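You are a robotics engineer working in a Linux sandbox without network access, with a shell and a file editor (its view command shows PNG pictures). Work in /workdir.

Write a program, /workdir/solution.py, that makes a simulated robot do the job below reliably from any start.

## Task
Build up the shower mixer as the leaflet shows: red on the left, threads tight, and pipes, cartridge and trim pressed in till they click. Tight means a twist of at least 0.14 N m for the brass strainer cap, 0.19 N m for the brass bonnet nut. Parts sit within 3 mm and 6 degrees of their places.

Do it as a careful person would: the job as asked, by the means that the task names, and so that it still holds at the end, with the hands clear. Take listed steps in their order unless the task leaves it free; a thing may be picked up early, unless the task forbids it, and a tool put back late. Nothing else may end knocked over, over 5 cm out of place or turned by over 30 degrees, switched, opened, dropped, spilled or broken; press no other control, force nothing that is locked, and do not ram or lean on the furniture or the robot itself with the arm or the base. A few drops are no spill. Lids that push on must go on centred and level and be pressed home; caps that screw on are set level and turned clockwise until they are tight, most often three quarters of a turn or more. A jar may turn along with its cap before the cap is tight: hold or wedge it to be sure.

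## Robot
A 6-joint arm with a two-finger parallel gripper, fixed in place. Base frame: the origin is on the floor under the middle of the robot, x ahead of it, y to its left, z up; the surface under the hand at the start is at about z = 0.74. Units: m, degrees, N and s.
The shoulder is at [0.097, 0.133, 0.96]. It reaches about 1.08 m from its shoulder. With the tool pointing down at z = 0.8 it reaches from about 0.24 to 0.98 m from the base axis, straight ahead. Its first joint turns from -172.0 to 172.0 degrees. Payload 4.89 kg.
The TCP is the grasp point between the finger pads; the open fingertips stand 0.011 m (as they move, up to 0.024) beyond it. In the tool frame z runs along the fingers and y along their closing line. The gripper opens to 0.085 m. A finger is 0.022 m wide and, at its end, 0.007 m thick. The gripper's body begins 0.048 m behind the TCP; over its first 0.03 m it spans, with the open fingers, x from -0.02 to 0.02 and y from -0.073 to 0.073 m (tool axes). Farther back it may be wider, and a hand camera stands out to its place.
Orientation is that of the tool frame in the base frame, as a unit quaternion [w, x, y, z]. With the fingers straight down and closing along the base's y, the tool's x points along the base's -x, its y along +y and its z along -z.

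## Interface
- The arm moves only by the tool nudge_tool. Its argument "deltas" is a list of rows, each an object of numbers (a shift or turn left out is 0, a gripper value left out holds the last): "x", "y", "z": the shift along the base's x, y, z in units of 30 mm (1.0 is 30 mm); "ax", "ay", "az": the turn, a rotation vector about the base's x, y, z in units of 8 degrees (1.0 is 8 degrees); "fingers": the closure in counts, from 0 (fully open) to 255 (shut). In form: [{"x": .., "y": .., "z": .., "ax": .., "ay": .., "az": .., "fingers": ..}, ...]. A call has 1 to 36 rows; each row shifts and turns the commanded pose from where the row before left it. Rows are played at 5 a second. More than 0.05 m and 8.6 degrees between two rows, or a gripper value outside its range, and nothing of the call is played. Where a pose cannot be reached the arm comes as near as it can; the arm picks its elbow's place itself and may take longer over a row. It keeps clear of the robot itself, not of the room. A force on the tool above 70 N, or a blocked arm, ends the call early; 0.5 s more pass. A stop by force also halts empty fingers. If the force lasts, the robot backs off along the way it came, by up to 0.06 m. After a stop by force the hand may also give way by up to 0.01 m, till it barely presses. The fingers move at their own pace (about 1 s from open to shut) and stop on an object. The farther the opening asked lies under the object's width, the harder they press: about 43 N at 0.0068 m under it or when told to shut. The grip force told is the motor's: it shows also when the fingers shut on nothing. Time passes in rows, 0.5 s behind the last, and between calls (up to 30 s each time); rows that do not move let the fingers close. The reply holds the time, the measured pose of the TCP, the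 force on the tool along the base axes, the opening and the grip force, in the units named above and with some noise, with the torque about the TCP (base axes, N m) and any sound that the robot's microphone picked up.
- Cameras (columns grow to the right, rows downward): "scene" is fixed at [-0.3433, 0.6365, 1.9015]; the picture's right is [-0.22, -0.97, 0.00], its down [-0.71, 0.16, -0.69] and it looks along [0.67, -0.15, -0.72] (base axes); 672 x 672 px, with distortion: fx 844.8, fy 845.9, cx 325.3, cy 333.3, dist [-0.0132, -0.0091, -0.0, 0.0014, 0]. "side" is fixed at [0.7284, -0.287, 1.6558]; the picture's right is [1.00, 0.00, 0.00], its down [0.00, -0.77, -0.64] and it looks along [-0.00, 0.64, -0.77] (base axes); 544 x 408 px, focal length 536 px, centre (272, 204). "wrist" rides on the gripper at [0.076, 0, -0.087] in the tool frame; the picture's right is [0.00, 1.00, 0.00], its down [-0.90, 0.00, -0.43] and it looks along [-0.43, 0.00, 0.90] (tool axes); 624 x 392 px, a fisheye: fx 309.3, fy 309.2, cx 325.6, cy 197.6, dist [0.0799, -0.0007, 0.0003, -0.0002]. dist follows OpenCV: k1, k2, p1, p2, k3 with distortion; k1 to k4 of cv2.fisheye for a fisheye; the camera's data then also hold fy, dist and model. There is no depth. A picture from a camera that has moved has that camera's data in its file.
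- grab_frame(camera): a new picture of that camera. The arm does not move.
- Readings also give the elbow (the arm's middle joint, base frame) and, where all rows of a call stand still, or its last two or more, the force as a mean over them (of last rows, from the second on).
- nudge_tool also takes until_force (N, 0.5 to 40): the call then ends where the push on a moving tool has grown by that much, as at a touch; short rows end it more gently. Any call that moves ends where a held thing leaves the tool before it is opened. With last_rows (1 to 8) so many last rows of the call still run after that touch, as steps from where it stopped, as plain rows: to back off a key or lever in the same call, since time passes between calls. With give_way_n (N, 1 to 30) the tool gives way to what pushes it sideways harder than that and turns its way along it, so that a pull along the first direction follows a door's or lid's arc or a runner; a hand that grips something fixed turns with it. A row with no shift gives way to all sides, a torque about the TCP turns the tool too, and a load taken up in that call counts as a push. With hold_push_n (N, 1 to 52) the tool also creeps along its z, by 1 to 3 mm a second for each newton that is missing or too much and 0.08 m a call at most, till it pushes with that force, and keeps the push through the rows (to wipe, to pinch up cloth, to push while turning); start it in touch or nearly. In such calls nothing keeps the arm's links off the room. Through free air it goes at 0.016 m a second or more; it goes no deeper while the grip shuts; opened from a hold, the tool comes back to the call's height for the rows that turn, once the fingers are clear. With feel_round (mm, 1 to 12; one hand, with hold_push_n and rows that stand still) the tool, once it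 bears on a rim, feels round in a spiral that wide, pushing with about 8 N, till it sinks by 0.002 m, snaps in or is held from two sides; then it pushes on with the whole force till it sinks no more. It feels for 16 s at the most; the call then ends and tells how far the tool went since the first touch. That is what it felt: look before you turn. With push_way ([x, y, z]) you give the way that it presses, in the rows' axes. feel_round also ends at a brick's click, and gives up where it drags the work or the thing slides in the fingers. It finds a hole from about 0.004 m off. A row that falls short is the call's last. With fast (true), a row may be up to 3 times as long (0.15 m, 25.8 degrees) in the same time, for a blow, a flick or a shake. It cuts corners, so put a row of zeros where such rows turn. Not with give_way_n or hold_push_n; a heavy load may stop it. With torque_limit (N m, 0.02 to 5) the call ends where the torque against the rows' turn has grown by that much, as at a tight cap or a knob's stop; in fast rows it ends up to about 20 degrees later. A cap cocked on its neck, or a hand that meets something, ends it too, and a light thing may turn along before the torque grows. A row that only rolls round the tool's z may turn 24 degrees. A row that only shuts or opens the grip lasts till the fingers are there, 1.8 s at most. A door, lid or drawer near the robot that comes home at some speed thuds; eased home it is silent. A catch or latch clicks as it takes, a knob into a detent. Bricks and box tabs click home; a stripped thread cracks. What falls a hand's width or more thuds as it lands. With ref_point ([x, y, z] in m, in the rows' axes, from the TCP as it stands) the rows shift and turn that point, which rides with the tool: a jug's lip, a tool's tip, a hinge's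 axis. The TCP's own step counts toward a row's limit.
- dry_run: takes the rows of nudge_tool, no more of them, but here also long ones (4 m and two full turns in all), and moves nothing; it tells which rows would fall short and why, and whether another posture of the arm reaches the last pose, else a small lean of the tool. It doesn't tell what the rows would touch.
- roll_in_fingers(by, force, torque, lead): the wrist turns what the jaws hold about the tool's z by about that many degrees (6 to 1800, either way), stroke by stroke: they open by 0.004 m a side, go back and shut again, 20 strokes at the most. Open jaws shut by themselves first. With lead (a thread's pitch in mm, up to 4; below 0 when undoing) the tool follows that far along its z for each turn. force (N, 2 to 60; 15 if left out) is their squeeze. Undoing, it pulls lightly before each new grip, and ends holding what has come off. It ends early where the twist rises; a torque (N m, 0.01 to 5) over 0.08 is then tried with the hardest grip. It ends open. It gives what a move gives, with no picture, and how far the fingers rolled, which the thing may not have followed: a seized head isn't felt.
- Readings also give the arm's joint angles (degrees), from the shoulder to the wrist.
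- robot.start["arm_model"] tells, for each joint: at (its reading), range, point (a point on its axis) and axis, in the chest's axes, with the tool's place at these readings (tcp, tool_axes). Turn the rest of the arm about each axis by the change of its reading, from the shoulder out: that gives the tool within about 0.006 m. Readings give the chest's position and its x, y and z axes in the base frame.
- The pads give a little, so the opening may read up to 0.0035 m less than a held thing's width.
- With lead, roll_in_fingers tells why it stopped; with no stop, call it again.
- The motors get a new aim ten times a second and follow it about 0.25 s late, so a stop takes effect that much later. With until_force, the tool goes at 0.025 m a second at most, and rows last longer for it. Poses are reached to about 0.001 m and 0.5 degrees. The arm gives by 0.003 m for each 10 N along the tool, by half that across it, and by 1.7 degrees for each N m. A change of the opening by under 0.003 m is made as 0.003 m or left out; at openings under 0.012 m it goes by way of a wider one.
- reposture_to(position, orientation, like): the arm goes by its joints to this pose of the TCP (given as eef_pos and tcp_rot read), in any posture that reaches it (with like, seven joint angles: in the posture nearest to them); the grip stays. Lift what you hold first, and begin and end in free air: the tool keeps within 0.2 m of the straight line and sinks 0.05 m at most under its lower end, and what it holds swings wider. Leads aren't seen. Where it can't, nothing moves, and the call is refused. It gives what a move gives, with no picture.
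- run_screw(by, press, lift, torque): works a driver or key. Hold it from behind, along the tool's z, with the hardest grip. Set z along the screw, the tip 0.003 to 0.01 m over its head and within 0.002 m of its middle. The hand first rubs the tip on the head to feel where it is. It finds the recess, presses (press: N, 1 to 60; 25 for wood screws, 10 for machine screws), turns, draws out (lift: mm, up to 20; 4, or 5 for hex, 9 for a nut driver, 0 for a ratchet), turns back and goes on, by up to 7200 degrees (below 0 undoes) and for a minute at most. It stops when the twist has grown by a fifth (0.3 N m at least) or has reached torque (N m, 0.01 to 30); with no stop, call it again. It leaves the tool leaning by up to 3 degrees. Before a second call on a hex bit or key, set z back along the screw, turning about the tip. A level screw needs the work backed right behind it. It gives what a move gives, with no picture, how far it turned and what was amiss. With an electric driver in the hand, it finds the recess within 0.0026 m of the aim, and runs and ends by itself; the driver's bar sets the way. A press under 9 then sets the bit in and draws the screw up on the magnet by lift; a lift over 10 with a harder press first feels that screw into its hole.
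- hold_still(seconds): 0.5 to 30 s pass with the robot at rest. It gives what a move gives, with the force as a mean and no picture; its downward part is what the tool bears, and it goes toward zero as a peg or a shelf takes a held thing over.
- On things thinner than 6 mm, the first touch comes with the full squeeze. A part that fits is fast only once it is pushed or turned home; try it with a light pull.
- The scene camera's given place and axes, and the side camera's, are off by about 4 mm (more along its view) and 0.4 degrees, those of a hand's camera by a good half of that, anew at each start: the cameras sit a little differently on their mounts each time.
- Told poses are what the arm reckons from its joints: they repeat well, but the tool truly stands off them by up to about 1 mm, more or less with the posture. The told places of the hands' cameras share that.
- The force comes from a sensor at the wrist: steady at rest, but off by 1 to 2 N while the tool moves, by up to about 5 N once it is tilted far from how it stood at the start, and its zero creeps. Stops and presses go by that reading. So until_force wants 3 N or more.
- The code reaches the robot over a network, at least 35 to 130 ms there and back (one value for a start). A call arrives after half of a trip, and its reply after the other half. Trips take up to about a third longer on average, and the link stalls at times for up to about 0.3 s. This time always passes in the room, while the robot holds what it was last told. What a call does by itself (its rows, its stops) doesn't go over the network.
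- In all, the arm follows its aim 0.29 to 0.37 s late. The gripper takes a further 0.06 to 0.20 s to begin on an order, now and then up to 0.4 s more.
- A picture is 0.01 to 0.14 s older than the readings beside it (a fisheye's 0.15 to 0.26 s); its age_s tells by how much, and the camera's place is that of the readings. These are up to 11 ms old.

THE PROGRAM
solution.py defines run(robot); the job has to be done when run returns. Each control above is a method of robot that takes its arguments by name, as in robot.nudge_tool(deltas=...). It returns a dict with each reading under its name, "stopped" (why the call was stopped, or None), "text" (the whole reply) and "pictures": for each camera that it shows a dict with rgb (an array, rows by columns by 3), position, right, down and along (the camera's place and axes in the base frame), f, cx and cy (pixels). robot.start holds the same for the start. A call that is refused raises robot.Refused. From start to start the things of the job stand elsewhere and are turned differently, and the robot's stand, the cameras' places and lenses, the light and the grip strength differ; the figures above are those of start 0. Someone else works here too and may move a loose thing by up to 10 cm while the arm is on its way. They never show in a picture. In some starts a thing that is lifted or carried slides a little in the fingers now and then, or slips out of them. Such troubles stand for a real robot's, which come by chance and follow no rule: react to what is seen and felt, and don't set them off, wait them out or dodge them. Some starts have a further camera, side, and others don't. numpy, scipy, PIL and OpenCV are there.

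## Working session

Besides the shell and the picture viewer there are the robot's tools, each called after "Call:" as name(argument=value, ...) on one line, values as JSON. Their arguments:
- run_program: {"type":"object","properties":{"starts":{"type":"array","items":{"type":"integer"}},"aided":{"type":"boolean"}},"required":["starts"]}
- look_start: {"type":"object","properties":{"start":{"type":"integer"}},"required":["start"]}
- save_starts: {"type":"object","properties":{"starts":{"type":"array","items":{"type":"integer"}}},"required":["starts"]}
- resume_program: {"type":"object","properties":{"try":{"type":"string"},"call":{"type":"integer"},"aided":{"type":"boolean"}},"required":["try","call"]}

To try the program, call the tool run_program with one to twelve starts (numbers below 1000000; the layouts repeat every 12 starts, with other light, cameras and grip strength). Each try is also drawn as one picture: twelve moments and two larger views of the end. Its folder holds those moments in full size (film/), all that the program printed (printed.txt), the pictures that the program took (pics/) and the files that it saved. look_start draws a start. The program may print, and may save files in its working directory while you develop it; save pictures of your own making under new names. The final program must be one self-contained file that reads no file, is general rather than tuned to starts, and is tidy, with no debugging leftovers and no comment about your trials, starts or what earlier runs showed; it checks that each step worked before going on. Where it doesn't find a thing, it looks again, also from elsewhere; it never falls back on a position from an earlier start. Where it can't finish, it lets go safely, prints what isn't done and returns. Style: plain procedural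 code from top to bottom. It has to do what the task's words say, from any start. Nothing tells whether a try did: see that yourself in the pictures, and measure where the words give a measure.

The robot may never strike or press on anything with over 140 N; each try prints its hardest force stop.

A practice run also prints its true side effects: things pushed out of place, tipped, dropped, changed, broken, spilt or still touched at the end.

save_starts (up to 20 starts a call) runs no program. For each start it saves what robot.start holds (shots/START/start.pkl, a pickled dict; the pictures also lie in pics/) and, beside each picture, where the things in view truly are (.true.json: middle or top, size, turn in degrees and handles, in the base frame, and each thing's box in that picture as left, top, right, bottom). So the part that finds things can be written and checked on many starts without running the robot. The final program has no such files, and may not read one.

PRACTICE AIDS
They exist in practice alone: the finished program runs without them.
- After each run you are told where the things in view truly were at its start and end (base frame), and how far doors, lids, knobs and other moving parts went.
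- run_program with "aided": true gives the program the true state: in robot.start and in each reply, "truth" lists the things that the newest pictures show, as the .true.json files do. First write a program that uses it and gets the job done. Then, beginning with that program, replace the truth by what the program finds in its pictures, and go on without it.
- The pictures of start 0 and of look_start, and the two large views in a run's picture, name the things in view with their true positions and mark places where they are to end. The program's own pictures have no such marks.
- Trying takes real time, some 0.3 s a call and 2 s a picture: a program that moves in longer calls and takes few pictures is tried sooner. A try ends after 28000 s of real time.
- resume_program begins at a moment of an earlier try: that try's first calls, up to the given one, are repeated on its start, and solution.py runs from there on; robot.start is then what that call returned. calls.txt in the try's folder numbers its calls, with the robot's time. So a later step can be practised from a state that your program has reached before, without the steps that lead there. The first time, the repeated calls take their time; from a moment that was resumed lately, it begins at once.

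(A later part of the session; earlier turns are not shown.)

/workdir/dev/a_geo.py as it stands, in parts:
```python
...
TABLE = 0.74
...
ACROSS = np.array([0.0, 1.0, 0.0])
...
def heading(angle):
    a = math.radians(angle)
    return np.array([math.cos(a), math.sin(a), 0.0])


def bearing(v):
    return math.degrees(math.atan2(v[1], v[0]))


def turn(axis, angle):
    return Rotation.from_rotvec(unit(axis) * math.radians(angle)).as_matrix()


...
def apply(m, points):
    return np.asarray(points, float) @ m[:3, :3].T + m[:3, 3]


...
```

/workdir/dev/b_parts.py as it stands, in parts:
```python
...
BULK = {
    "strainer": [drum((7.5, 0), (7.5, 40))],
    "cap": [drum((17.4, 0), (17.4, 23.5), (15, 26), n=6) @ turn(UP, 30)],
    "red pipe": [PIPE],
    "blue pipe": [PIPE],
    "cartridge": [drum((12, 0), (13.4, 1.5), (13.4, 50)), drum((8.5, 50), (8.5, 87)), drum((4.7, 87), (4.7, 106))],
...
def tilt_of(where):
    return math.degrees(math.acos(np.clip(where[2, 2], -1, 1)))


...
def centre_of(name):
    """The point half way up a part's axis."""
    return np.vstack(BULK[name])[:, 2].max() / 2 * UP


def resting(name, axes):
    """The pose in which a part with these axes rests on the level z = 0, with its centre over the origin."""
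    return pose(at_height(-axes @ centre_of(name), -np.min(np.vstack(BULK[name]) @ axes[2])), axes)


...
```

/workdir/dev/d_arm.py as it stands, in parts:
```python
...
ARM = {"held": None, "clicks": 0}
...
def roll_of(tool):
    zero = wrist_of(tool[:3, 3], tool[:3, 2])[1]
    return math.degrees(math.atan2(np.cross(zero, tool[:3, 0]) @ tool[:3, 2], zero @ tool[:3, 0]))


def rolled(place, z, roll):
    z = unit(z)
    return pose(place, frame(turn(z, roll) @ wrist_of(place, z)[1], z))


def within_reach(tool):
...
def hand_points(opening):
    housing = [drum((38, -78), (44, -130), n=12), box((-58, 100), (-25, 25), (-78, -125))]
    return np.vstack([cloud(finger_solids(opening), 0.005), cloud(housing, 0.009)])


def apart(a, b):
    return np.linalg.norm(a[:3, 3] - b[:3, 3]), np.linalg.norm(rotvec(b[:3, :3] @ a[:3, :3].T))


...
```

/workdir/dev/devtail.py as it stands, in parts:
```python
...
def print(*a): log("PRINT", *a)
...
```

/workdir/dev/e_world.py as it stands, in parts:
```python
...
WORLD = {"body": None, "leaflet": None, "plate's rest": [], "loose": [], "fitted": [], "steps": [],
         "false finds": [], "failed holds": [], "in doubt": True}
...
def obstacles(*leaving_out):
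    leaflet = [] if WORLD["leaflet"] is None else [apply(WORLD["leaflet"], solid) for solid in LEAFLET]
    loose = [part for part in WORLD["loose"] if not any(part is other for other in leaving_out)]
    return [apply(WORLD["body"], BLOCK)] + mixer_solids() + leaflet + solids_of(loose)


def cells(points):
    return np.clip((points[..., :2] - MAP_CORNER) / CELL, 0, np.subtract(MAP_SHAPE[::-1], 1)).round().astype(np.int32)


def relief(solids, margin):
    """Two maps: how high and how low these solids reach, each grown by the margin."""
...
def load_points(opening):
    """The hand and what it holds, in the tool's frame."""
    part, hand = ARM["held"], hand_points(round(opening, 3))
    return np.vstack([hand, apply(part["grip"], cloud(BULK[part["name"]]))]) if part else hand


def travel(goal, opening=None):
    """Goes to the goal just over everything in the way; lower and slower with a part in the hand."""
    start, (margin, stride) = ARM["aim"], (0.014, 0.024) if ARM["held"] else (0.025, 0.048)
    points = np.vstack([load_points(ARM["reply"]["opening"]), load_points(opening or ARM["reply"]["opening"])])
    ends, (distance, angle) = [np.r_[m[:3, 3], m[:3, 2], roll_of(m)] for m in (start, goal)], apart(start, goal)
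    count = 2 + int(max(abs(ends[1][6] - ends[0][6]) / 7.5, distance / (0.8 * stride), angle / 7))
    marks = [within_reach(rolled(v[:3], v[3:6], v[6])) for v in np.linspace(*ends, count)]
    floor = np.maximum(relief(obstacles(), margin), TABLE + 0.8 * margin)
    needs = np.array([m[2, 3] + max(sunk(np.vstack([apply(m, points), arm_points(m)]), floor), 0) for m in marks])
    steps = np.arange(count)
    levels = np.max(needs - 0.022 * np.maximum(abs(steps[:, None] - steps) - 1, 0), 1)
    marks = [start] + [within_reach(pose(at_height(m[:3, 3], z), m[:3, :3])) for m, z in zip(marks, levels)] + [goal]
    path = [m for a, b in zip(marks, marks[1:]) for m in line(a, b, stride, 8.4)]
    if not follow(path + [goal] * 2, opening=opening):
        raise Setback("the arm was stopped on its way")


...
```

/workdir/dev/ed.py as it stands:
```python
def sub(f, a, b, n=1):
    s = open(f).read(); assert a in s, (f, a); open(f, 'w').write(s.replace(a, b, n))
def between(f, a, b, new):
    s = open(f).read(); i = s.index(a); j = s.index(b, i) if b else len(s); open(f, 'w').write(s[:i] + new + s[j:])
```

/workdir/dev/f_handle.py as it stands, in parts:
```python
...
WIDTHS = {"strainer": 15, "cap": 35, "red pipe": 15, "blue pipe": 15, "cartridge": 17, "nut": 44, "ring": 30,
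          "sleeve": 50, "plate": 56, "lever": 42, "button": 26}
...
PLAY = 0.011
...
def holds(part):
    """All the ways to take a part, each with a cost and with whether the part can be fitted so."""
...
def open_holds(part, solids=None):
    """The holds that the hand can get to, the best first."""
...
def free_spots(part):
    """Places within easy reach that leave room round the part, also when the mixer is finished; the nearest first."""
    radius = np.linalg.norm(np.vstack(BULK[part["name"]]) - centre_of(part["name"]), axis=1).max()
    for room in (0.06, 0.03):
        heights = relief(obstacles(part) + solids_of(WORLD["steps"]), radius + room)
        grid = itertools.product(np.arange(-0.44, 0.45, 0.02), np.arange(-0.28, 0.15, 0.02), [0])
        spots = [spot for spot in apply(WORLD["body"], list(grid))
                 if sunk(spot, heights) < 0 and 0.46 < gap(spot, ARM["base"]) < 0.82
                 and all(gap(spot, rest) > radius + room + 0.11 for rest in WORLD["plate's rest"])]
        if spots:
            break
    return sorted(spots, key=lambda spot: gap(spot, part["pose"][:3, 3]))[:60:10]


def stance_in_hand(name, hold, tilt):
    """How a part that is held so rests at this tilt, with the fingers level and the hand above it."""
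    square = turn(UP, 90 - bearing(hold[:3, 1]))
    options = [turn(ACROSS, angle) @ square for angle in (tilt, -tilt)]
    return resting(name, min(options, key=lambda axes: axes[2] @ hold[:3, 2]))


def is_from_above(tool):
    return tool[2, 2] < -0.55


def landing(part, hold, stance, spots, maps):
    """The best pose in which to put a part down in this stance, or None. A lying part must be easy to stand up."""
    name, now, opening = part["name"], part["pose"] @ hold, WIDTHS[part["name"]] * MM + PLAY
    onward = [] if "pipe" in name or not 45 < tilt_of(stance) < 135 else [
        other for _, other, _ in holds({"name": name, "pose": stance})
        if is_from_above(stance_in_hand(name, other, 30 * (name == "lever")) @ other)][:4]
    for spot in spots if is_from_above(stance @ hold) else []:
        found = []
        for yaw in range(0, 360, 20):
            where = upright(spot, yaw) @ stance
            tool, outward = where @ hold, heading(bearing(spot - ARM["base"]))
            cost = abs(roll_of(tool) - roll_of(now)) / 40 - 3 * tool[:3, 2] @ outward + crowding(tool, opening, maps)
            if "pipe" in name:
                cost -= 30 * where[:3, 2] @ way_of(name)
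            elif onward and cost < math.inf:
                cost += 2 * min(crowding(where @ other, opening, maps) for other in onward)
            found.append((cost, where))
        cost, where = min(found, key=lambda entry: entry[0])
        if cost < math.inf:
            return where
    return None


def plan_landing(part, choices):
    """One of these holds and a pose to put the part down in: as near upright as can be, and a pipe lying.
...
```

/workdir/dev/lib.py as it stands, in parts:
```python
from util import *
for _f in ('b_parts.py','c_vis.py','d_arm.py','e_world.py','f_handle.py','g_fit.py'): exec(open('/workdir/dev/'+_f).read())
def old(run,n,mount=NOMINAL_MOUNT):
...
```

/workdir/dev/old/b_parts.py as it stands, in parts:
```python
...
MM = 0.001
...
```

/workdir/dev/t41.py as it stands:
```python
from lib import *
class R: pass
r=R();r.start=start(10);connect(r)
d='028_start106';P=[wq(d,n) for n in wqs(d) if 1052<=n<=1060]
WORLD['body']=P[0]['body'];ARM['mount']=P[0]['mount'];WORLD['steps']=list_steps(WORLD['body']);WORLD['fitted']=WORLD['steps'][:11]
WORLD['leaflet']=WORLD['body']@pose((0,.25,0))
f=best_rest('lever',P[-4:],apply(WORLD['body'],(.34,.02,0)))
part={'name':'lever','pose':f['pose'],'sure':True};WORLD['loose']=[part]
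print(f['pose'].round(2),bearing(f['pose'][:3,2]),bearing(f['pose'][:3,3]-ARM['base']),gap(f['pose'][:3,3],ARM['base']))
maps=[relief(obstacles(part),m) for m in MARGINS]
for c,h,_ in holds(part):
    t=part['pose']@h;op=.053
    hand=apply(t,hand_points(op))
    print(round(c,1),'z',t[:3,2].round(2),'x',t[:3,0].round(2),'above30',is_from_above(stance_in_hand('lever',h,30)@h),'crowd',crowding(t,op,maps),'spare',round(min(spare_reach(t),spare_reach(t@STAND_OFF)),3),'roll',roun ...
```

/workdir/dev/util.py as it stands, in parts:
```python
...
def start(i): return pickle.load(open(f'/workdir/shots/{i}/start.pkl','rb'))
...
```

```bash
cd /workdir/dev; grep -l "def rake" old/*/*.py; sed -n '/^def rake/,/^def put_aside/p' old/v23/f_handle.py | head -40; for d in ../runs/02[23]_*; do echo $(basename $d) $(grep -A40 RAKE $d/log.txt | grep -E "RAKE" | sed -E 's/.*RAKE //; s/ //g' | head -9); done; grep -h LANDED ../runs/021_*/log.txt | cut -c1-90 | sed -E 's/^\[[0-9]+\] LANDED //; s/ //g' | tr '\n' ' '
```

```text
old/v23/f_handle.py
def rake(part):
    """Drags a part that the fingers cannot get round into the open, with their tips pressed on it."""
    points = apply(part["pose"], cloud(BULK[part["name"]]))
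    maps = [relief(obstacles(part), margin) for margin in MARGINS]
    drags = sorted((0.05 * heading(side) for side in range(0, 360, 20)), key=lambda drag: sum(
        struck(points + share * drag, heights) for share in (0.2, 0.4, 0.7, 1) for heights in maps))
    ridge = points[points[:, 2] > points[:, 2].max() - 0.002]
    WORLD["in doubt"], part["sure"] = True, False
    for drag in drags[:7]:
        found, foremost = [], ridge[np.argmax(ridge @ drag)]
        spots = [ridge.mean(0) - 0.08 * drag, ridge.mean(0) + 0.1 * drag, 0.8 * foremost + 0.2 * ridge.mean(0)]
        for side, pitch, (k, spot) in itertools.product(range(0, 360, 15), PITCHES, enumerate(spots)):
            axes = frame(heading(side), -UP) @ turn(ACROSS, pitch)
            tool = pose(spot - axes @ (-0.011 * np.sign(pitch), 0, tip(0)), axes)
            cost = abs(pitch) / 2 + 3 * k + abs(roll_of(tool)) / 100 - 3 * abs(axes[:, 0] @ unit(drag))
            found.append((cost + crowding(tool, 0, maps) + crowding(shifted(tool, drag), 0, maps), tool))
        cost, tool = min(found, key=lambda entry: entry[0])
        if cost < math.inf:
            travel(tool @ STAND_OFF, 0)
            settle(tool @ STAND_OFF, 0.001, 2)
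            move(shifted(tool, 0.004 * UP), 0.005, until_force=6)
            if not advance(-0.01 * UP, 0.002, until_force=6):
                advance(drag, 0.003, until_force=20)
            return draw_back()
    raise Setback(f"the hand cannot get at the {part['name']}")


def put_aside(part):
022_start59 bluepipe[280,144,8]90203
022_start60
022_start61
022_start62
022_start63
022_start64
023_start65 bluepipe[245,47,8]90149 ring[140,-92,6]045
023_start66 cap[384,-190,13]045 bluepipe[236,-1,7]90187 nut[236,-185,9]045 ring[54,159,6]045
023_start67 bluepipe[240,40,8]90175 ring[-37,162,6]00
023_start68 cap[-406,58,13]045 redpipe[-170,31,8]905 cartridge[-279,-154,14]90-24 button[231,-278,8]045
023_start69 cartridge[-246,-138,14]90-52
023_start70 cap[-388,7,13]045 bluepipe[186,62,7]90175 button[29,-100,8]045 button[26,-92,11]45-50
strainer[([29,88,8],90)] strainer[([-66,0,72],0)] cap[([-45,-178,16],86)] cap[([-91,33,54],86)] cap[([285,-138,16],86),([-91,33,54],86)] nut[([235,-115,16],0)] nut[([138,121,9],180)] ring[([149,-138,6],0)] ring[([133,-118,6],0)] sleeve[([381,374,25],90)] plate[([-149,-123,31],15)] strainer[([-124,-157,8],90)] strainer[([-18,228,8],90)] strainer[([334,176,8],90)] strainer[([141,50,8],90)] cap[([-144,4,16],86)] cap[([-85,-48,51],0)] bluepipe[([133,113,8],90)] cartridge[([-204,-113,12],90)] strainer[([-109,-135,8],90)] strainer[([38,-121,8],90)] strainer[([72,-40,46],90)] cap[([138,65,13],0)] cap[([-76,34,54],87)] cap[([-39,-21,73],40),([-76,34,54],87)] cartridge[([-244,-160,13],90)] nut[([248,150,9],0)] nut[] strainer[([-54,-125,8],90)] strainer[([-21,-42,48],90)] strainer[([50,-21,48],82),([-21,-42,48],90)] cap[([-55,89,13],0)] cap[([-54,99,16],86)] nut[([150,-119,9],0)] nut[([90,-61,47],0)] strainer[([-190,-213,8],90)] strainer[([128,110,8],90)]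 strainer[([173,-15,8],90)] strainer[([39,-32,48],91)] cap[([39,-94,13],0)] cap[([-59,-66,51],0)] cap[([-59,-66,51],0),([78,-102,13],0)] nut[([1262,-2449,-718],90)] strainer[([-156,-37,8],90)] strainer[([-58,102,8],90)] strainer[([-70,86,8],90)] cap[([-125,-121,16],86)] cap[([-115,-106,13],0)] cap[([66,0,90],0)] nut[([156,-112,9],0)] nut[([2734,4474,-718],90)] strainer[([-167,114,8],90)] strainer[([-39,25,48],90)] strainer[([-39,25,48],90),([66,0,72],0)] cap[([-22,-170,16],86)] cap[([-119,-174,13],180)] cap[([208,-183,16],86)] cap[([173,-67,16],86)] nut[([7,5,144],60)] strainer[([-89,109,8],90)] strainer[([29,69,46],99)] strainer[([145,-484,-732],90),([29,69,46],99)] cap[([-202,-56,16],86)] cap[([158,-52,13],0)] cap[([189,9,13],180)] cap[([152,-6,13],0)] cap[([155,-62,16],86)] nut[([-109,-209,9],0)] nut[([-108,-208,17],0)] ring[([-1237,-4943,-725],90)] sleeve[([140,146,25],90)] sleeve[([300,-41,30],0)] plate[([5,0,139],22)] 
```

```bash
cd /workdir/dev; cat > e.py <<'E'
from ed import *
sub('b_parts.py','''def resting(name, axes):''','''def radius_of(name):
    return np.linalg.norm(np.vstack(BULK[name]) - centre_of(name), axis=1).max()


def resting(name, axes):''')
sub('f_handle.py','''    radius = np.linalg.norm(np.vstack(BULK[part["name"]]) - centre_of(part["name"]), axis=1).max()
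''','''    radius = radius_of(part["name"])
''')
between('e_world.py','def travel(goal','    floor = np.maximum(relief','''def route(start, goal):
    """Places from start to goal. With a part in the hand they bend round other things, and keep in from the edges."""
    t = np.linspace(0, 1, 60)[:, None]
    straight, aside = start + t * (goal - start), heading(bearing(goal - start) + 90)
    if not ARM["held"]:
        return straight
    heights = relief(obstacles(), radius_of(ARM["held"]["name"]))[0] - TABLE

    def risk(curve):
        (x, y, _), out = apply(np.linalg.inv(WORLD["body"]), curve).T, np.hypot(*(curve - ARM["base"]).T[:2])
        at_edge = (abs(x) > 0.52) | (y < -0.28) | (out < 0.42) | (out > 0.88)
        weights = 1 + 150 * heights[tuple(cells(curve).T[::-1])] + 8 * at_edge
        return np.linalg.norm(np.diff(curve, axis=0), axis=1) @ weights[1:]

    bends = itertools.product(np.linspace(-0.2, 0.2, 21), np.linspace(-0.08, 0.08, 9))
    return min((straight + aside * (a * np.sin(np.pi * t) + b * np.sin(2 * np.pi * t)) for a, b in bends), key=risk)


def travel(goal, opening=None):
    """Goes to the goal just over everything in the way; lower and slower with a part in the hand."""
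    start, (margin, stride) = ARM["aim"], (0.014, 0.024) if ARM["held"] else (0.025, 0.048)
    points = np.vstack([load_points(ARM["reply"]["opening"]), load_points(opening or ARM["reply"]["opening"])])
    curve, ends = route(start[:3, 3], goal[:3, 3]), [np.r_[m[:3, 2], roll_of(m)] for m in (start, goal)]
    way = np.r_[0, np.cumsum(np.linalg.norm(np.diff(curve, axis=0), axis=1) + 1e-9)]
    count = 2 + int(max(abs(ends[1][3] - ends[0][3]) / 7.5, way[-1] / (0.8 * stride), apart(start, goal)[1] / 7))
    places = np.column_stack([np.interp(np.linspace(0, way[-1], count), way, column) for column in curve.T])
    marks = [within_reach(rolled(place, v[:3], v[3])) for place, v in zip(places, np.linspace(*ends, count))]
''')
between('f_handle.py','def landing(','    for spot in spots if','''def can_land(name, hold, tilt):
    """Whether the hand stays over the table when it puts a part that is held so down at this tilt."""
    tool = stance_in_hand(name, hold, tilt) @ hold
    return is_from_above(tool) and apply(tool, hand_points(round(WIDTHS[name] * MM + PLAY, 3)))[:, 2].min() > -MM


def landing(part, hold, stance, spots, maps):
    """The best pose in which to put a part down in this stance, or None. A lying part must be easy to stand up."""
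    name, now, opening = part["name"], part["pose"] @ hold, WIDTHS[part["name"]] * MM + PLAY
    onward = [] if "pipe" in name or not 45 < tilt_of(stance) < 135 else [
        other for _, other, _ in holds({"name": name, "pose": stance})
        if can_land(name, other, 30 * (name == "lever"))][:4]
''')
E
python e.py; cat >> t41.py <<'E'
print('onward',[(round(c,1),can_land('lever',h,30)) for c,h,_ in holds(part)])
for nm in ('strainer','cap','cartridge','nut','ring','sleeve','button'):
    p={'name':nm,'pose':resting(nm,turn(ACROSS,90))}
    print(nm,[(round(c,1),can_land(nm,h,0)) for c,h,_ in holds(p) if is_from_above(stance_in_hand(nm,h,0)@h)])
ARM['aim']=part['pose']@holds(part)[1][1]
h,w=plan_landing(part,[h for _,h,_ in open_holds(part)]);print(tilt_of(w),apply(np.linalg.inv(WORLD['body']),w[:3,3]),bearing(w[:3,2]))
part['pose']=w;h,w=plan_landing(part,[h for _,h,_ in open_holds(part)]);print(tilt_of(w))
E
python t41.py | tail -10 | sed 's/np.True_/T/g; s/np.False_/F/g; s/False/F/g'
```

```text
onward [(0.0, F), (0.0, F), (1.8, F), (1.8, F), (1.8, F), (1.8, F), (3.4, F), (3.4, F), (3.4, F), (3.4, F), (5.0, F), (5.0, T), (5.0, T), (5.0, F), (6.2, F), (6.2, T), (6.2, T), (6.2, F)]
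strainer [(5.0, T), (7.0, T), (5.0, T), (7.0, T), (6.2, T), (8.2, T), (6.2, T), (8.2, T)]
cap [(5.0, T), (5.0, T), (6.2, T), (6.2, T)]
cartridge [(5.0, T), (5.0, T), (6.2, T), (6.2, T)]
nut [(5.0, F), (7.0, F), (5.0, T), (7.0, F), (6.2, T), (8.2, F), (6.2, T), (8.2, F)]
ring [(5.0, F), (7.0, F), (5.0, T), (7.0, F), (6.2, T), (8.2, F), (6.2, T), (8.2, F)]
sleeve [(5.0, T), (7.0, T), (5.0, T), (7.0, T), (6.2, T), (8.2, T), (6.2, T), (8.2, T)]
button [(5.0, T), (5.0, T), (6.2, T), (6.2, T)]
89.99999999999999 [0.3486 0.0077 0.021 ] 80.0
30.000000000000004
```

```bash
cd /workdir; ls dev; cat dev/build.sh; wc -l dev/[a-g]_*.py
```

```text
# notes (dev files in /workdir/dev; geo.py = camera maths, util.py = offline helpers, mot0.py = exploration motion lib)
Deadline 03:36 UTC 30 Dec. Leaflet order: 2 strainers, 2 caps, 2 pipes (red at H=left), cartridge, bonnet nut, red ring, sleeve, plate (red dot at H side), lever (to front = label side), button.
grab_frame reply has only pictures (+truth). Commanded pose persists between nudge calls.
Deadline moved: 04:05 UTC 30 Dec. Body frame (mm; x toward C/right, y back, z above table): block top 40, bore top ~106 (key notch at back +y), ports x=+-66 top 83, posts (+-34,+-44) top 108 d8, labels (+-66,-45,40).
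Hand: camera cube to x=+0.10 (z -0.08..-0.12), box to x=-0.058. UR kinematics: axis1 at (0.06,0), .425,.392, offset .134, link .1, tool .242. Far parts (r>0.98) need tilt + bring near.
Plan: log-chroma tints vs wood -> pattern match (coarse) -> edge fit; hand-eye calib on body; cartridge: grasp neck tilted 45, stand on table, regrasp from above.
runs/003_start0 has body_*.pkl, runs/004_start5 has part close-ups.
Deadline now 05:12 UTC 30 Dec
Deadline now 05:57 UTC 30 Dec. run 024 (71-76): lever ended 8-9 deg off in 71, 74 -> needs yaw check
[29 Dec] skew_of (stripe/dots/handle scan), plate+lever pressed by fingertips after yaw check; run 025 (77-84, forced skew) all ok
[29 Dec 03:15] tidy pass, deeper pitched holds, z-only slide check; v26; run 026 = dev build 85-96
[29 Dec 03:50] run 026 (85-96 dev) 12/12 ok. Lever hub = octagon, hold on flats (22.5). run 027 = xskew + xcock (97-102)
[29 Dec 04:05] run 027 6/6 ok (v27). run 028 = xdrop (103-110)
a_geo.py
b_parts.py
build.sh
c_vis.py
cal5.pkl
d_arm.py
devtail.py
dims.py
e.py
e1.py
e2.py
e3.py
e4.py
e_world.py
ed.py
f_handle.py
g_fit.py
geo.py
inhand.pkl
levers.pkl
lg.sh
lib.py
lp.sh
lr.sh
mot0.py
old
onblock.py
scan.pkl
state.py
t1.py
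t10.py
t11.py
t12.py
t13.py
t14.py
t15.py
t16.py
t17.py
t18.py
t19.py
t2.py
t20.py
t21.py
t22.py
t23.py
t24.py
t25.py
t26.py
t27.py
t28.py
t29.py
t3.py
t30.py
t31.py
t32.py
t33.py
t34.py
t35.py
t36.py
t37.py
t38.py
t39.py
t4.py
t40.py
t41.py
t5.py
t6.py
t7.py
t8.py
t9.py
util.py
vis0.py
x1.py
x2.py
x3.py
x4.py
x5.py
x6.py
xcock.py
xdrop.py
xh.py
xover.py
xrake.py
xs.py
xskew.py
xwall.py
#!/bin/bash
cd /workdir/dev
cat a_geo.py b_parts.py c_vis.py d_arm.py e_world.py f_handle.py g_fit.py "$@" > ../solution.py
python -c "import sys; sys.path.insert(0,'/workdir'); import solution" && wc -l ../solution.py; rm -f log.txt
  107 dev/a_geo.py
  136 dev/b_parts.py
  221 dev/c_vis.py
  194 dev/d_arm.py
  283 dev/e_world.py
  281 dev/f_handle.py
  337 dev/g_fit.py
 1559 total
```

```bash
cd /workdir/dev; cat a_geo.py b_parts.py d_arm.py
```

```text
import functools
import itertools
import math

import cv2
import numpy as np
from scipy.spatial import ConvexHull
from scipy.spatial.transform import Rotation

MM = 0.001
TABLE = 0.74
UP = np.array([0.0, 0.0, 1.0])
ACROSS = np.array([0.0, 1.0, 0.0])


def unit(v):
    v = np.asarray(v, float)
    return v / np.linalg.norm(v, axis=-1, keepdims=True)


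def wrap(angle, period=360.0):
    return (angle + period / 2) % period - period / 2


def heading(angle):
    a = math.radians(angle)
    return np.array([math.cos(a), math.sin(a), 0.0])


def bearing(v):
    return math.degrees(math.atan2(v[1], v[0]))


def turn(axis, angle):
    return Rotation.from_rotvec(unit(axis) * math.radians(angle)).as_matrix()


def rotvec(rot):
    return np.degrees(Rotation.from_matrix(rot).as_rotvec())


def at_height(p, z):
    return np.array([p[0], p[1], z])


def pose(place=(0, 0, 0), axes=None):
    """The 4 x 4 matrix of a place and of axes (as columns)."""
    m = np.eye(4)
    m[:3, 3] = place
    if axes is not None:
        m[:3, :3] = axes
    return m


def upright(place, yaw):
    return pose(place, turn(UP, yaw))


def twist(angle):
    return upright((0, 0, 0), angle)


def apply(m, points):
    return np.asarray(points, float) @ m[:3, :3].T + m[:3, 3]


def shifted(m, shift):
    return pose(m[:3, 3] + shift, m[:3, :3])


def changed(m, change):
    """A pose shifted by change[:3] and turned about its own origin by the rotation vector change[3:]."""
    return pose(m[:3, 3] + change[:3], Rotation.from_rotvec(change[3:], degrees=True).as_matrix() @ m[:3, :3])


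def frame(x, z):
    """Axes with the given z, and with x as near to the given one as can be."""
    z = unit(z)
    x = unit(x - z * (x @ z))
    return np.column_stack([x, np.cross(z, x), z])


def camera_axes(pic):
    u, _, vt = np.linalg.svd(np.array([pic["right"], pic["down"], pic["along"]], float))
    return u @ vt


def project(pic, points):
    """Pixels of points given in the base frame."""
    p = (np.asarray(points, float) - pic["position"]) @ camera_axes(pic).T
    k = pic.get("dist")
    if pic.get("model") == "fisheye":
        r = np.maximum(np.hypot(p[..., 0], p[..., 1]), 1e-9)
        t = np.arctan2(r, p[..., 2])
        t2 = t * t
        s = t * (1 + t2 * (k[0] + t2 * (k[1] + t2 * (k[2] + t2 * k[3])))) / r
        s = np.where(t < 1.5, s, 10 / r)
        x, y = p[..., 0] * s, p[..., 1] * s
    else:
        z = np.maximum(p[..., 2], 1e-3)
        x, y = np.clip(p[..., 0] / z, -1.2, 1.2), np.clip(p[..., 1] / z, -1.2, 1.2)
        if k is not None:
            r2 = x * x + y * y
            s = 1 + r2 * (k[0] + r2 * (k[1] + r2 * k[4]))
            x, y = (x * s + 2 * k[2] * x * y + k[3] * (r2 + 2 * x * x),
                    y * s + k[2] * (r2 + 2 * y * y) + 2 * k[3] * x * y)
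    return np.stack([pic["cx"] + pic["f"] * x, pic["cy"] + pic.get("fy", pic["f"]) * y], -1)


# Shapes: convex solids, each a set of points, measured in millimetres from the middle of the part's foot.
# The body's x points to its cold side and its y to the back.

def disc(radius, z, x=0, y=0, n=48):
    a = np.arange(n) * 2 * math.pi / n
    return np.column_stack([x + radius * np.cos(a), y + radius * np.sin(a), np.full(n, z)]) * MM


def drum(*profile, x=0, y=0, n=48):
    return np.vstack([disc(radius, z, x, y, n) for radius, z in profile])


def box(xs, ys, zs):
    return np.array([(x, y, z) for x in xs for y in ys for z in zs]) * MM


def tube(radius, half_length, yaw):
    return drum((radius, -half_length), (radius, half_length), n=12) @ frame(UP, heading(yaw)).T + INLET_HEIGHT * UP


INLET_HEIGHT = 0.0563
BLOCK = box((-110, 110), (-70, 70), (0, 38.4))
LABELS = [("red", box((-79, -57), (-57, -35), [38.4])), ("blue", box((57, 79), (-57, -35), [38.4]))]
POSTS = [drum((4, 46), (4, 107.1), x=x, y=y, n=24) for x in (-34, 34) for y in (-44, 44)]
CASTING = [tube(13.5, 128, 0), tube(14, 68, 90), box((-42, 42), (-52, 52), (38, 43)),
           drum((23, 40), (23, 88), (18.5, 105), n=12)] + [drum((14, 40), (14, 82), x=x, n=12) for x in (-66, 66)]
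LEAFLET = [box((-210, 210), (14.1 * k, 193), (0, 26.5 * (k + 1))) for k in range(10)]

# The room that each part takes up.
PIPE = drum((7.5, 0), (7.5, 90))
BULK = {
    "strainer": [drum((7.5, 0), (7.5, 40))],
    "cap": [drum((17.4, 0), (17.4, 23.5), (15, 26), n=6) @ turn(UP, 30)],
    "red pipe": [PIPE],
    "blue pipe": [PIPE],
    "cartridge": [drum((12, 0), (13.4, 1.5), (13.4, 50)), drum((8.5, 50), (8.5, 87)), drum((4.7, 87), (4.7, 106))],
    "nut": [drum((21.7, 0), (21.7, 16.5), (20.2, 18))],
    "ring": [drum((15, 0), (15, 12))],
    "sleeve": [drum((25, 0), (25, 60))],
    "plate": [drum((28, 0), (28, 20)), drum((85, 0), (85, 2), (28, 7))],
    "lever": [drum((21, 0), (21, 26), (17.5, 30)), box((21, 85), (-5.5, 5.5), (17, 24))],
    "button": [drum((13, 7), (13, 14.5), (11.5, 16)), drum((7.5, 0), (7.5, 7))],
}

# What the cameras see of each thing as it usually rests: solids with their tints.
LOOKS = {
    "body": [("brass", box((-126, 126), (-14, 14), [56]))] + LABELS,
    "ports": [("dark", disc(13.6, 105)), ("dark", disc(7.6, 82.1, -66)), ("dark", disc(7.6, 82.1, 66))] + LABELS,
    "leaflet": [("grey", box((-210, 210), (0, 12), [8]))],
    "strainer": [("white", drum((7.5, 30), (7.5, 40)))],
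    "cap": [("brass", BULK["cap"][0])],
    "red pipe": [("red", PIPE)],
    "blue pipe": [("blue", PIPE)],
    "cartridge": list(zip(("white", "grey", "brass"), BULK["cartridge"])),
    "nut": [("brass", BULK["nut"][0])],
    "ring": [("red", BULK["ring"][0])],
    "sleeve": [("grey", disc(25, 60)), ("dark", disc(22.5, 60))],
    "plate": [("grey", disc(85, 2)), ("red", disc(11, 5, -57)), ("blue", disc(11, 5, 57))],
    "lever": [("grey", drum((21, 25), (17.5, 30))), ("grey", box((21, 85), (-5.5, 5.5), (19, 23)))],
    "button": [("grey", BULK["button"][0])],
}
FALLEN_LOOKS = {
    "strainer": [("grey", BULK["strainer"][0])] + LOOKS["strainer"],
    "sleeve": [("chrome", drum((22.5, 0), (22.5, 60)))],
    "lever": [("chrome", solid) for solid in BULK["lever"]],
    "button": [("grey", solid) for solid in BULK["button"]],
}
# Edges within a part's outline that tell its two ends apart.
RIMS = {"strainer": [disc(7.5, 30)], "cap": [disc(12, 0)], "nut": [disc(10, 18), disc(18.5, 0)],
        "lever": [disc(8, 30), disc(17.5, 30), disc(5, 0), disc(21, 0)], "button": [disc(7.5, 0)]}
HOLES = {"nut": 10, "ring": 8.5, "sleeve": 22.5, "plate": 28, "lever": 8}

# Points on what tells which way a part is turned: the cartridge's blue stripe, the plate's dots, the lever's arm.
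STRIPE = box([13.5], np.linspace(-1.2, 1.2, 5), range(20, 38, 3))
DOTS = [("red", disc(10, 5, -57)), ("blue", disc(10, 5, 57))]
HANDLE = box(range(28, 80, 2), [0], [23])
END_FOR_END = pose((0, 0, 0.09), turn((1, 0, 0), 180))

# The tilts at which each part can rest, the usual one first, and the score that a clear sight of it gets on the map.
TILTS = {"strainer": (0, 90, 180), "cap": (0, 90, 180), "red pipe": (90,), "blue pipe": (90,), "cartridge": (90, 0),
         "nut": (0, 90, 180), "ring": (0, 90), "sleeve": (0, 90), "plate": (0,), "lever": (0, 90, -90, 180),
         "button": (0, 45, 90, 180)}
PAR = {"strainer": 0.78, "cap": 0.68, "red pipe": 0.82, "blue pipe": 0.82, "cartridge": 0.62, "nut": 0.68, "ring": 0.68,
       "sleeve": 0.3, "plate": 0.6, "lever": 0.5, "button": 0.82}
FALLEN_PAR = {"cartridge": 0.4, "sleeve": 0.52, "lever": 0.6}


def tilt_of(where):
    return math.degrees(math.acos(np.clip(where[2, 2], -1, 1)))


def looks_of(name, where):
    return FALLEN_LOOKS[name] if name in FALLEN_LOOKS and tilt_of(where) > 25 else LOOKS[name]


def par_of(name, where):
    return FALLEN_PAR.get(name, PAR[name]) if abs(tilt_of(where) - TILTS[name][0]) > 25 else PAR[name]


def centre_of(name):
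    """The point half way up a part's axis."""
    return np.vstack(BULK[name])[:, 2].max() / 2 * UP


def radius_of(name):
    return np.linalg.norm(np.vstack(BULK[name]) - centre_of(name), axis=1).max()


def resting(name, axes):
    """The pose in which a part with these axes rests on the level z = 0, with its centre over the origin."""
    return pose(at_height(-axes @ centre_of(name), -np.min(np.vstack(BULK[name]) @ axes[2])), axes)


def stances(name, tilt):
    """The poses in which a part can rest at this tilt, turned every way."""
    axes = turn(ACROSS, tilt)
    if name == "lever":
        axes = turn(ACROSS, 10 * (abs(tilt) == 90)) @ turn((1, 0, 0), tilt)
    if tilt % 180:
        period = 180 if name in ("red pipe", "blue pipe", "ring", "sleeve") else 360
    else:
        period = {"cap": 60, "plate": 360, "lever": 360}.get(name, 1)
    return [resting(name, turn(UP, yaw) @ axes) for yaw in range(0, period, 6)]


def cloud(solids, step=0.006):
    """Points that fill the solids."""
    points = list(solids)
    for solid in solids:
        ticks = [np.linspace(low, high, 2 + int((high - low) / step)) for low, high in zip(solid.min(0), solid.max(0))]
        grid = np.stack(np.meshgrid(*ticks), -1).reshape(-1, 3)
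        faces = ConvexHull(solid).equations
        points.append(grid[np.max(grid @ faces[:, :3].T + faces[:, 3], 1) < 1e-6])
    return np.vstack(points)


# The arm. ARM holds its measures, its last reply, the tool's pose as read and as commanded, and the part in the hand.

ARM = {"held": None, "clicks": 0}
FULL_OPEN = 0.0853
GIVE = 0.0004
ROLL_LIMIT = 166


class Setback(Exception):
    """A step went otherwise than planned."""


def note(reply):
    w, x, y, z = reply["tcp_rot"]
    ARM.update(reply=reply, tool=pose(reply["eef_pos"], Rotation.from_quat([x, y, z, w]).as_matrix()))
    ARM["clicks"] += any("heard" in row and ("snap" in row or "click" in row) for row in reply["text"].split("\n"))
    part = ARM["held"]
    if part and (reply["opening"] < part["width"] - 0.006 or "left the tool" in (reply["stopped"] or "")):
        ARM.update(held=None, slipped=True, aim=ARM["tool"])
        raise Setback(f"the {part['name']} slipped out of the fingers")
    return reply


def connect(robot):
    """Takes the arm's measures from its model and notes where it stands."""
    model = robot.start["arm_model"]
    base, _, shoulder, elbow, wrist, hand, flange = np.array(model["point"], float)
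    across = np.array(model["axis"][1])
    ARM.update(robot=robot, mount=NOMINAL_MOUNT, base=base + robot.start["chest position"],
               offset=(hand - base) @ across, link=abs((flange - hand) @ model["axis"][5]),
               stem=(model["tcp"] - hand) @ model["axis"][6], upper=np.linalg.norm(np.cross(elbow - shoulder, across)),
               fore=np.linalg.norm(np.cross(wrist - elbow, across)))
    note(robot.start)
    ARM["aim"] = ARM["tool"]


def wrist_of(place, z):
    """For a TCP and a tool axis: the wrist's three centres, and the tool's x when the last joint reads zero."""
    hand = place - ARM["stem"] * z
    out = hand - ARM["base"]
    across = heading(bearing(out) + math.degrees(math.acos(min(ARM["offset"] / math.hypot(*out[:2]), 1))))
    link = unit(np.cross(z, across))
    knee = hand - ARM["link"] * link
    return [hand, knee, knee - ARM["offset"] * across], -link


def spare_reach(tool):
    """How far the arm is from full stretch, and from folding against its own body."""
    hand, _, wrist = np.subtract(wrist_of(tool[:3, 3], tool[:3, 2])[0], ARM["base"])
    nearest = np.interp(bearing(hand), (40, 55, 95, 135), (0.28, 0.39, 0.41, 0.53))
    return min(ARM["upper"] + ARM["fore"] - 0.008 - np.linalg.norm(wrist), math.hypot(*hand[:2]) - nearest)


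def easier(place):
    """The level direction in which the reach gets easier."""
    out = place - ARM["base"]
    return heading(bearing(out)) * (1 if math.hypot(*out[:2]) < 0.6 else -1)


def roll_of(tool):
    zero = wrist_of(tool[:3, 3], tool[:3, 2])[1]
    return math.degrees(math.atan2(np.cross(zero, tool[:3, 0]) @ tool[:3, 2], zero @ tool[:3, 0]))


def rolled(place, z, roll):
    z = unit(z)
    return pose(place, frame(turn(z, roll) @ wrist_of(place, z)[1], z))


def within_reach(tool):
    way = easier(tool[:3, 3])
    for _ in range(100):
        if spare_reach(tool) >= 0:
            break
        tool = shifted(tool, 0.003 * way)
    return tool


def arm_points(tool):
    """Points on the underside of the wrist and the forearm."""
    centres = wrist_of(tool[:3, 3], tool[:3, 2])[0]
    back = ARM["base"] - centres[2]
    span = np.linalg.norm(back)
    rise = math.acos(min((ARM["fore"] ** 2 + span ** 2 - ARM["upper"] ** 2) / (2 * ARM["fore"] * span), 1))
    centres.append(centres[2] + ARM["fore"] * turn(np.cross(back, UP), math.degrees(rise)) @ unit(back))
    spine = np.vstack([np.linspace(a, b, n) for a, b, n in zip(centres, centres[1:], (4, 4, 10))])
    return (spine[:, None] + np.vstack([disc(45, -30, n=8), [0, 0, -0.055]])).reshape(-1, 3)


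def tip(opening):
    """How far the fingertips stand beyond the TCP."""
    return np.interp(opening, [0.018, 0.031, 0.045, 0.0585, 0.072, 0.0853], [24.3, 23.7, 21.9, 19.5, 16, 11.1]) * MM


def finger_solids(opening):
    half, end = opening / 2 / MM, tip(opening) / MM
    pad = box((-11, 11), (half, half + 7.5), (end - 38, end))
    knuckle = np.vstack([box((-14, 14), (half + 1, half + 13), [end - 33]),
                         box((-19.5, 19.5), (half - 2, half + 27), [end - 48]),
                         box((-16, 16), (8, 62 + 0.16 * half), (-58 - 0.5 * half, -88))])
    return [solid * (1, side, 1) for solid in (pad, knuckle) for side in (1, -1)]


@functools.lru_cache(maxsize=None)
def hand_points(opening):
    housing = [drum((38, -78), (44, -130), n=12), box((-58, 100), (-25, 25), (-78, -125))]
    return np.vstack([cloud(finger_solids(opening), 0.005), cloud(housing, 0.009)])


def apart(a, b):
    return np.linalg.norm(a[:3, 3] - b[:3, 3]), np.linalg.norm(rotvec(b[:3, :3] @ a[:3, :3].T))


def line(start, goal, step=0.045, turn_step=8.0):
    """The poses of a straight move."""
    change = np.r_[goal[:3, 3] - start[:3, 3], rotvec(goal[:3, :3] @ start[:3, :3].T)]
    distance, angle = apart(start, goal)
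    n = max(1, math.ceil(distance / step), math.ceil(angle / turn_step))
    return [changed(start, change * k / n) for k in range(1, n + 1)]


def follow(path, opening=None, **options):
    """Plays the poses as rows. Tells whether they ran to their end."""
    for first in range(0, len(path), 36):
        rows = []
        for goal in path[first:first + 36]:
            shift, spin = goal[:3, 3] - ARM["aim"][:3, 3], rotvec(goal[:3, :3] @ ARM["aim"][:3, :3].T)
            rows.append(dict(zip(("x", "y", "z", "ax", "ay", "az"), np.r_[shift / 0.03, spin / 8].round(5).tolist())))
            if opening is not None:
                rows[-1]["fingers"] = float(np.clip(255 * (1 - opening / FULL_OPEN), 0, 255))
            ARM["aim"] = goal
        reply = note(ARM["robot"].nudge_tool(deltas=rows, **options))
        if reply["stopped"] or "out of reach" in reply["text"]:
            ARM["aim"] = ARM["tool"]
            return False
    return True


def move(goal, step=0.045, **options):
    return follow(line(ARM["aim"], goal, step) + [goal], **options)


def advance(shift, step=0.015, **options):
    return move(shifted(ARM["aim"], shift), step, **options)


def spin(angle, step=23, **options):
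    """Rolls the tool about its own axis; pointing down, a positive angle is clockwise."""
    count = max(math.ceil(abs(angle) / step), 1)
    return follow([ARM["aim"] @ twist(angle * (k + 1) / count) for k in range(count)], **options)


def settle(goal, within=0.0004, tries=7, way=-UP):
    """Goes to a pose and corrects what the joints leave over; they only answer to steps of about a millimetre."""
    if max(np.divide(apart(ARM["aim"], goal), (0.0001, 0.05))) > 1:
        move(goal, 0.01)
    for k in range(tries):
        distance, angle = apart(ARM["tool"], goal)
        if distance > 0.01 or angle > 5:
            raise Setback("the hand did not get to its place")
        if distance < within * (1 + 0.1 * k) and angle < 0.45:
            break
        miss = np.r_[goal[:3, 3] - ARM["tool"][:3, 3], rotvec(goal[:3, :3] @ ARM["tool"][:3, :3].T)]
        ARM["aim"] = changed(goal, -miss * (1 if distance > 0.001 or angle > 0.45 else 0.6))
        follow([shifted(goal, -0.002 * way), goal, goal])


def set_fingers(opening):
    return follow([ARM["aim"]] * 2, opening=opening)


def force():
    """The mean force on the tool at rest."""
    return np.array(note(ARM["robot"].hold_still(seconds=0.5))["mean force"])


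def ease(way, tare):
    """Backs off until the tool barely pushes."""
    for _ in range(4):
        push = (tare - force()) @ way
        ARM["aim"] = ARM["tool"]
        if push < 3:
            break
        advance(-way * push * GIVE)


def take_picture():
    """A picture from the hand's camera, without the pixels that the fingers cover."""
    pic = prepared(ARM["robot"].grab_frame(camera="wrist")["pictures"]["wrist"])
    pic["tool"] = pose(ARM["tool"][:3, 3], camera_axes(pic).T @ LENS_AXES.T)
    fingers = [apply(pic["tool"], solid) for solid in finger_solids(ARM["reply"]["opening"])]
    return without(mounted(pic, ARM["mount"]), fingers)
```

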